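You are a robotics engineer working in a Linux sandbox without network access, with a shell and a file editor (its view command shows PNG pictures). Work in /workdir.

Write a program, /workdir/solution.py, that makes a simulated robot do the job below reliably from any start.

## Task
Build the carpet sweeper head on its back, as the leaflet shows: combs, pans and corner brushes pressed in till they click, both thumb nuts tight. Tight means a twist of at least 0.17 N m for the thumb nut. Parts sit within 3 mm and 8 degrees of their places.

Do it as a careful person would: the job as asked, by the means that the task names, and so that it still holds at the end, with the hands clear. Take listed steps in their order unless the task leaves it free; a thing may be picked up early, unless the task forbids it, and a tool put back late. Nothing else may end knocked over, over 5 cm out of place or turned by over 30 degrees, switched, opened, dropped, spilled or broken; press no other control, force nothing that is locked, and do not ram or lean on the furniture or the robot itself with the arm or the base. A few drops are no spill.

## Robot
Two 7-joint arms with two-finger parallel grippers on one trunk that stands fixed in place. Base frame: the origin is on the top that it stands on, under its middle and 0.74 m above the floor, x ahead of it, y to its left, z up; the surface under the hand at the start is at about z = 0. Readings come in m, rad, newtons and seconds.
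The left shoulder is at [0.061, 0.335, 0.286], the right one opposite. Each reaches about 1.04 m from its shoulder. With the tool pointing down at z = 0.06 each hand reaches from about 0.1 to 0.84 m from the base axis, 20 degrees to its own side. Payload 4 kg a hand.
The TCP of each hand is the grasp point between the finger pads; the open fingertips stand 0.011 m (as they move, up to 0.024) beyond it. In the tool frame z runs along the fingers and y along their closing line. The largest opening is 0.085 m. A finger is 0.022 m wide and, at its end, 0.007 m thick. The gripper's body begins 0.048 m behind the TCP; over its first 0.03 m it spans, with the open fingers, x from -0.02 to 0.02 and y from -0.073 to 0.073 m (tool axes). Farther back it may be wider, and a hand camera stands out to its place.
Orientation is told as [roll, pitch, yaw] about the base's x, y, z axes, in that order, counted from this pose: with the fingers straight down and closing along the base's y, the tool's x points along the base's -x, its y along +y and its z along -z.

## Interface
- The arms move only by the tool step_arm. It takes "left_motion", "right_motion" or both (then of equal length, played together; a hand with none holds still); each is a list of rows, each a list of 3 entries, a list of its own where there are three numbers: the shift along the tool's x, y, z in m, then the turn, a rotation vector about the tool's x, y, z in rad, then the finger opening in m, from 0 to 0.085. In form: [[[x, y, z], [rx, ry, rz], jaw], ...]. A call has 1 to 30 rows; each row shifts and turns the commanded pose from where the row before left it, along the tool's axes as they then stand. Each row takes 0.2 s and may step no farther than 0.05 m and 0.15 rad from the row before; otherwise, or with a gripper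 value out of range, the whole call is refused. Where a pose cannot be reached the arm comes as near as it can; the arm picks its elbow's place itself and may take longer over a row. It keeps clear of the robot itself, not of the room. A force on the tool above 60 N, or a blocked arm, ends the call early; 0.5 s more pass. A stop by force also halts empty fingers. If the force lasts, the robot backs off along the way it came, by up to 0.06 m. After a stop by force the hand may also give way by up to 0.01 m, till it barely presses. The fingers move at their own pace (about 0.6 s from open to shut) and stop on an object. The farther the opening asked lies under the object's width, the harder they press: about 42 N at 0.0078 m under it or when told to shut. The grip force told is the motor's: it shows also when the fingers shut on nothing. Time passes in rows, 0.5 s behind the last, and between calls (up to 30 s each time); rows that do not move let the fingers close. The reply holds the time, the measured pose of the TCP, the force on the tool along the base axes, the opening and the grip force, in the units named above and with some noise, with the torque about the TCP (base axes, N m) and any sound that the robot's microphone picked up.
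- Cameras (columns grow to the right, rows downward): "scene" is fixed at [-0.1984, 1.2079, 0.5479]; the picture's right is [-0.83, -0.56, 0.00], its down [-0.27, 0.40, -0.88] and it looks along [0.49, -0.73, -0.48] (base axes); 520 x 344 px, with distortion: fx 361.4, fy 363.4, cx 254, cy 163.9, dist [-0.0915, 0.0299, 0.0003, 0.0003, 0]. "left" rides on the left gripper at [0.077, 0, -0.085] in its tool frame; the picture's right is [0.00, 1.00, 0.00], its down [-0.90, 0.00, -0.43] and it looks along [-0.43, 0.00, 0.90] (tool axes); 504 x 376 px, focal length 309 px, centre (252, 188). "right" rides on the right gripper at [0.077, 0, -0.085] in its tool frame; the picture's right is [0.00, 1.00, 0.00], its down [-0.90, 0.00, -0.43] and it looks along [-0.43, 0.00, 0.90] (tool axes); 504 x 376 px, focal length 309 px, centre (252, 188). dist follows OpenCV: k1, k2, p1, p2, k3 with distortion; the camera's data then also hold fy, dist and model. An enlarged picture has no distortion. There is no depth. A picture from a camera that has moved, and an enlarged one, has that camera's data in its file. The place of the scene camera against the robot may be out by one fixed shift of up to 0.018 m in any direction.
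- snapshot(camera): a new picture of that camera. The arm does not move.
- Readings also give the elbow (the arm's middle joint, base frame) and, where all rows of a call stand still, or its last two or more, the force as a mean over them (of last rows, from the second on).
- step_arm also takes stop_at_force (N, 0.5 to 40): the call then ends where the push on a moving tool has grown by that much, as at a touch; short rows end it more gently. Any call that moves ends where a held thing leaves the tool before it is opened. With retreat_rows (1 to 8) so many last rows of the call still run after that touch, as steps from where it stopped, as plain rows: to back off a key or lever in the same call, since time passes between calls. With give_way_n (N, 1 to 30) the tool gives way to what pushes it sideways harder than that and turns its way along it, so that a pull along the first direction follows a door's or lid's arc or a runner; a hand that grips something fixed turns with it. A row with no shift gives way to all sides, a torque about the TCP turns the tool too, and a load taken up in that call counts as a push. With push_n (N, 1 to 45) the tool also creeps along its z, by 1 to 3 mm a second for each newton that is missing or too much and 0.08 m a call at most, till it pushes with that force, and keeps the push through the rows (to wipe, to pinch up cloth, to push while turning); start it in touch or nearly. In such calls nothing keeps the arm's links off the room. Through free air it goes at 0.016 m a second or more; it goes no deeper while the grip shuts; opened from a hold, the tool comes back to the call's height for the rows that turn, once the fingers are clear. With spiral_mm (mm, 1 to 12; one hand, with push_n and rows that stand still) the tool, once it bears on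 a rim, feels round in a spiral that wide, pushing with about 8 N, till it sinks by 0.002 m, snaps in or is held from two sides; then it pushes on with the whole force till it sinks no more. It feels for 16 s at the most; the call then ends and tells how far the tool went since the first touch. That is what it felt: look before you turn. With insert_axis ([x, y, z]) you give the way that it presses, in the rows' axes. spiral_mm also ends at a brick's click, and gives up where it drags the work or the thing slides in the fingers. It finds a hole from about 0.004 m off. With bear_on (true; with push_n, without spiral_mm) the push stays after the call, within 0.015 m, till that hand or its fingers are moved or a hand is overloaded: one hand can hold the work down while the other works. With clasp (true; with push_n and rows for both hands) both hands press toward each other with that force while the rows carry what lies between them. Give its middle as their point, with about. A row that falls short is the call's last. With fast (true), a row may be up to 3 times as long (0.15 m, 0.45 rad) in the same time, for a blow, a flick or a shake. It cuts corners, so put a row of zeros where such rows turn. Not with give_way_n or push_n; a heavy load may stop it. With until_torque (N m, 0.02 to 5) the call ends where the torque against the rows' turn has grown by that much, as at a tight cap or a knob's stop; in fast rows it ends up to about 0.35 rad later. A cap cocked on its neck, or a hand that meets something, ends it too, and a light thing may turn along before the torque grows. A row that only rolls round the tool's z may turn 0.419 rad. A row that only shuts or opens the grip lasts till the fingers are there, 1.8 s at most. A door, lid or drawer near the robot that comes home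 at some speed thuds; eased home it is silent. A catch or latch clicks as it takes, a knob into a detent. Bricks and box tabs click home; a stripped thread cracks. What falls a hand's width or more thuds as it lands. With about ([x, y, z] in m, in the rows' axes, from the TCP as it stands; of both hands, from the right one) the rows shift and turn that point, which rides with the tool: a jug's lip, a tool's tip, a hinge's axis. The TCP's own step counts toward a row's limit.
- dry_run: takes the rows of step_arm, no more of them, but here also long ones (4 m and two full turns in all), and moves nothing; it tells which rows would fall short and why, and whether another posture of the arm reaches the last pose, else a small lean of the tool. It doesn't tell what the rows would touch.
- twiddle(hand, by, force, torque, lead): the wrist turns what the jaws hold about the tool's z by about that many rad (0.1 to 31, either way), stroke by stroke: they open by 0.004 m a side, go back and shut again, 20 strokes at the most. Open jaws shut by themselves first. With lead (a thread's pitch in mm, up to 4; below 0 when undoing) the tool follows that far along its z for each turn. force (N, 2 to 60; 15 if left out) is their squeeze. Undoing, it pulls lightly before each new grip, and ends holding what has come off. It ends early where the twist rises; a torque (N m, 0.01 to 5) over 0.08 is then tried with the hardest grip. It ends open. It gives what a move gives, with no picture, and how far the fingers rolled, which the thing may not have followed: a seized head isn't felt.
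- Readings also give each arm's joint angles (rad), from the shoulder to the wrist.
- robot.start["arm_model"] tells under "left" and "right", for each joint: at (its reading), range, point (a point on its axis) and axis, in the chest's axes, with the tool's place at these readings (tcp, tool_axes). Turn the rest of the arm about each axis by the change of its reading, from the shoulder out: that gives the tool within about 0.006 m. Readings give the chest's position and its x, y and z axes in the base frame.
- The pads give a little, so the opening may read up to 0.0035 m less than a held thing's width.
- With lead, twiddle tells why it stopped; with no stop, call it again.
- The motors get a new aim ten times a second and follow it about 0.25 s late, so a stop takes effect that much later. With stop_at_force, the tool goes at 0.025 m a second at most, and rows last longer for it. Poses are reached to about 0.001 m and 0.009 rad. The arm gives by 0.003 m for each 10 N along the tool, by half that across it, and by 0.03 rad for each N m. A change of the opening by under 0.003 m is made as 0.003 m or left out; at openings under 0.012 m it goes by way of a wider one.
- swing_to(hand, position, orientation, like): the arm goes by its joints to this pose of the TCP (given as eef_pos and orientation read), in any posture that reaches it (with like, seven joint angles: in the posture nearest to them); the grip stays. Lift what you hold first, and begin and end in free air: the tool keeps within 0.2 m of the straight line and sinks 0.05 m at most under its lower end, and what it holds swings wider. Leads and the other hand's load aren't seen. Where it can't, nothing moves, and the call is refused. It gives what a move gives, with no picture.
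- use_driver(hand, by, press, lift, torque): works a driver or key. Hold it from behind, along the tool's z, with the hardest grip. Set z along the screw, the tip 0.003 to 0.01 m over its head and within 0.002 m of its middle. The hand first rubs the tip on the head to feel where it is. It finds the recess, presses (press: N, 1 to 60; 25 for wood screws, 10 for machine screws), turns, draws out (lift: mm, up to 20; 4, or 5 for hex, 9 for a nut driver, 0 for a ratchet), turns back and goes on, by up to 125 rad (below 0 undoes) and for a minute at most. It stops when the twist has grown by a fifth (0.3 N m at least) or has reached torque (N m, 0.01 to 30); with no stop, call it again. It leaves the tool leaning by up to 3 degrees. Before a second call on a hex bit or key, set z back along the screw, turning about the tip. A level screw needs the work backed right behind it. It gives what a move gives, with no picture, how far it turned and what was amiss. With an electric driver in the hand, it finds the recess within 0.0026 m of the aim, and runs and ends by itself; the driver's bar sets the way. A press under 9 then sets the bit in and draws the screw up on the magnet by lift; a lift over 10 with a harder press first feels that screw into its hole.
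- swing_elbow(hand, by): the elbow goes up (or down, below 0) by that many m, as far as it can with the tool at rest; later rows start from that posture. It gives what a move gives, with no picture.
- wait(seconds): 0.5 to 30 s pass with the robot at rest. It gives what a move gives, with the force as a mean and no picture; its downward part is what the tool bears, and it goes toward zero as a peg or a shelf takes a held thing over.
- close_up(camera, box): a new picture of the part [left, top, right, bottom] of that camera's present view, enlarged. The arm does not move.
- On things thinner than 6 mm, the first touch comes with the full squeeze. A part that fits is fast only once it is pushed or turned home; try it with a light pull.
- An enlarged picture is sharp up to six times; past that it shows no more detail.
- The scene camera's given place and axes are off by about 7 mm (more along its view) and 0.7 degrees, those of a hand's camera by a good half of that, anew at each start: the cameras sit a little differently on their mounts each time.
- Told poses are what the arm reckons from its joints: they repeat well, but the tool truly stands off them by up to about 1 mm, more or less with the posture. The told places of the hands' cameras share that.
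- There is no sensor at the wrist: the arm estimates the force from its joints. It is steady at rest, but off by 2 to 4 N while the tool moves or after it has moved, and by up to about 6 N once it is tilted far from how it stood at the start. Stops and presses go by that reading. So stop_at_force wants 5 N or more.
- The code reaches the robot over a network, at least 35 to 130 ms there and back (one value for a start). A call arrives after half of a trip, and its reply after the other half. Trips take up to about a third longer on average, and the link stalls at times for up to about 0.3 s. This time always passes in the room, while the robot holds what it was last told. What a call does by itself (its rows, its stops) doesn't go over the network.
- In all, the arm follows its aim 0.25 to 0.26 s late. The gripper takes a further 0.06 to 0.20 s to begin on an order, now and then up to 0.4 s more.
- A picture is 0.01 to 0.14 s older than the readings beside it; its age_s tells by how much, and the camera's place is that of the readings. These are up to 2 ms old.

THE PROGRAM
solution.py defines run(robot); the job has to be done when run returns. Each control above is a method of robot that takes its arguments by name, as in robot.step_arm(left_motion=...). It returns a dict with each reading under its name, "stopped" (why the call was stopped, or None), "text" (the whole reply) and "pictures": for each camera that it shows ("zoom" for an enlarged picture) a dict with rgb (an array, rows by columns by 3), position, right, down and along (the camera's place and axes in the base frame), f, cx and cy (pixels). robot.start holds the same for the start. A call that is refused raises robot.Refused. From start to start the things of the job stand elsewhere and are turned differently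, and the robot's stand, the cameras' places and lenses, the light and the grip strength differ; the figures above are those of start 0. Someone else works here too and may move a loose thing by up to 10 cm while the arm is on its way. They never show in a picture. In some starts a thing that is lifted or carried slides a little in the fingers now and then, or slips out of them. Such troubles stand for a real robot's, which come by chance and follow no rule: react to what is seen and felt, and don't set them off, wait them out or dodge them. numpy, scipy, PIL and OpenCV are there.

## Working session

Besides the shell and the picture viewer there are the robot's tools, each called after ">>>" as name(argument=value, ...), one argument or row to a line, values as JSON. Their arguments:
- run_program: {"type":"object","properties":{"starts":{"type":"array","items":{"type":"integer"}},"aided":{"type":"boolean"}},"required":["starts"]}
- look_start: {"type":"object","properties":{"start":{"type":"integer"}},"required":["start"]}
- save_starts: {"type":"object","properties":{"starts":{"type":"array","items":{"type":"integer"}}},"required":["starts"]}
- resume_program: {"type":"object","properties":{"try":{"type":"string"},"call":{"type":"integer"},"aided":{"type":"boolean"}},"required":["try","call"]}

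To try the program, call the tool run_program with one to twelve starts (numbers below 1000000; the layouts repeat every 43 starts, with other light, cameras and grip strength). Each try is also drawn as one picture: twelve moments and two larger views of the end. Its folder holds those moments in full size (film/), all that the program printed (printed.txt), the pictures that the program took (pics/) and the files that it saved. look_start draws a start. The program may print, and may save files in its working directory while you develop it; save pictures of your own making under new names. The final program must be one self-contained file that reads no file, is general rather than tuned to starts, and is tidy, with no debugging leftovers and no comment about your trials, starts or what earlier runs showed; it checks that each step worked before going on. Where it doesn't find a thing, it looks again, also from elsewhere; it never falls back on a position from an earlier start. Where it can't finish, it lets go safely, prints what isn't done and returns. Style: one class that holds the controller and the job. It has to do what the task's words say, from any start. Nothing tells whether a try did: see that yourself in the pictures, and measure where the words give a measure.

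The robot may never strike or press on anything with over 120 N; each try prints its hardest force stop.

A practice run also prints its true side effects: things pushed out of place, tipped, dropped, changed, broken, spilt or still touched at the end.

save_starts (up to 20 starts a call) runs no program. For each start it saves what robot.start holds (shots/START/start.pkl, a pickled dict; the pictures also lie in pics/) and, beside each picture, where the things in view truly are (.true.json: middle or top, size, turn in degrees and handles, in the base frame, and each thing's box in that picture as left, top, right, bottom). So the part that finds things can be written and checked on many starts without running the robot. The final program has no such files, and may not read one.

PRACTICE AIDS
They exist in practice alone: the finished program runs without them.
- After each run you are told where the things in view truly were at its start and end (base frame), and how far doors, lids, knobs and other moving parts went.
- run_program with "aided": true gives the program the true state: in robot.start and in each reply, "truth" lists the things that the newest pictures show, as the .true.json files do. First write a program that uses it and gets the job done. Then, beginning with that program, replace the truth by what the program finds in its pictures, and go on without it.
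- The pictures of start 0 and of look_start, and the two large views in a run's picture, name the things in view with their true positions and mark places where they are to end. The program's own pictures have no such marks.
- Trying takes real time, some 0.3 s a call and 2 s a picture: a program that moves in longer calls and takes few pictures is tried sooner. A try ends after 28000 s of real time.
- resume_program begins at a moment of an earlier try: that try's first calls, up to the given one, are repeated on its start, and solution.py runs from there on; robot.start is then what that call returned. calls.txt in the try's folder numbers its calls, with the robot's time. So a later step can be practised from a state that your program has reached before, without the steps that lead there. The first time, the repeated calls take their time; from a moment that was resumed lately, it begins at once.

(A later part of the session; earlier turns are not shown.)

>>> resume_program(
  try="/workdir/runs/048_start470561",
  call=993,
  aided=true,
)

```text
start 470561: the program ran to its end; ended at 1718 s after 0 calls; force stops 0; side effects: none; picture: runs/053_start470561/film.png
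truly, at the start (base frame, m): sweeper housing middle [0.283, 0.15, 0.03], turned -80.0 degrees; brush roller middle [0.188, 0.479, 0.028], turned -94.0 degrees; wheel guard middle [0.387, -0.079, 0.004], turned -90.0 degrees; brush roller middle [0.26, 0.474, 0.028], turned -94.0 degrees; wheel guard middle [0.497, -0.15, 0.004], turned -93.0 degrees; sweeper wheel middle [0.219, -0.081, 0.03], turned -88.0 degrees; sweeper wheel middle [0.221, -0.133, 0.03], turned -88.0 degrees; sweeper wheel middle [0.223, -0.185, 0.03], turned -88.0 degrees; sweeper wheel middle [0.224, -0.237, 0.03], turned -88.0 degrees; brush comb middle [0.453, 0.25, 0.019], turned -74.0 degrees; dust pan middle [0.382, 0.485, 0.02], turned -88.0 degrees; thumb nut middle [0.381, -0.33, 0.005], turned -151.0 degrees; brush comb middle [0.466, 0.059, 0.005], turned 77.0 degrees; dust pan middle [0.513, 0.492, 0.02], turned 76.0 degrees; thumb nut middle [0.512, -0.269, 0.005], turned 107.0 degrees; corner brush middle [0.337, -0.266, 0.01], turned 98.0 degrees
truly, at the end (base frame, m): sweeper housing middle [0.278, 0.154, 0.03], turned -83.0 degrees; brush roller middle [0.301, 0.156, 0.04], turned 97.0 degrees; wheel guard middle [0.267, 0.254, 0.048], turned -84.0 degrees; brush roller middle [0.256, 0.152, 0.04], turned 97.0 degrees; wheel guard middle [0.29, 0.055, 0.048], turned -84.0 degrees; sweeper wheel middle [0.215, 0.248, 0.04], turned -83.0 degrees; sweeper wheel middle [0.239, 0.049, 0.04], turned -83.0 degrees; sweeper wheel middle [0.342, 0.061, 0.04], turned -83.0 degrees; sweeper wheel middle [0.318, 0.259, 0.04], turned -83.0 degrees; brush comb middle [0.325, 0.16, 0.023], turned -83.0 degrees; dust pan middle [0.354, 0.163, 0.024], turned -83.0 degrees; thumb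 nut middle [0.267, 0.254, 0.057], turned 13.0 degrees; brush comb middle [0.232, 0.149, 0.023], turned 97.0 degrees; dust pan middle [0.203, 0.146, 0.024], turned 97.0 degrees; thumb nut middle [0.29, 0.055, 0.057], turned -89.0 degrees; corner brush middle [0.214, 0.011, 0.054], turned 133.0 degrees
wheel guard [0.267, 0.254, 0.048] [0.044, 0.052] 0
wheel guard [0.29, 0.055, 0.048] [0.044, 0.052] 0
thumb nut [0.267, 0.254, 0.057] [0.052, 0.062] 0
thumb nut [0.29, 0.055, 0.057] [0.052, 0.062] 0
corner brush [0.214, 0.011, 0.054] [0.044, 0.064] 0
```

```bash
cd /workdir && cp final_048.py solution.py && md5sum solution.py runs/048_start42/solution.py && for d in runs/05[1-9]_*; do echo "== $d"; cat $d/printed.txt; done
```

```text
24ece1621e9d357eb75425f003f3ae67  solution.py
24ece1621e9d357eb75425f003f3ae67  runs/048_start42/solution.py
== runs/051_start645746
wheel guard [0.309, 0.328, 0.048] [0.044, 0.052] 0
wheel guard [0.344, 0.131, 0.048] [0.044, 0.052] 0
thumb nut [0.309, 0.328, 0.057] [0.052, 0.062] 0
thumb nut [0.345, 0.131, 0.057] [0.052, 0.062] 0
corner brush [0.224, 0.348, 0.054] [0.044, 0.064] 0
== runs/052_start785216
wheel guard [0.241, 0.317, 0.048] [0.044, 0.052] 0
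wheel guard [0.245, 0.116, 0.048] [0.044, 0.052] 0
thumb nut [0.245, 0.116, 0.057] [0.052, 0.063] 0
thumb nut [0.241, 0.316, 0.057] [0.052, 0.063] 0
corner brush [0.326, 0.083, 0.054] [0.044, 0.064] 0
== runs/053_start470561
wheel guard [0.267, 0.254, 0.048] [0.044, 0.052] 0
wheel guard [0.29, 0.055, 0.048] [0.044, 0.052] 0
thumb nut [0.267, 0.254, 0.057] [0.052, 0.062] 0
thumb nut [0.29, 0.055, 0.057] [0.052, 0.062] 0
corner brush [0.214, 0.011, 0.054] [0.044, 0.064] 0
```

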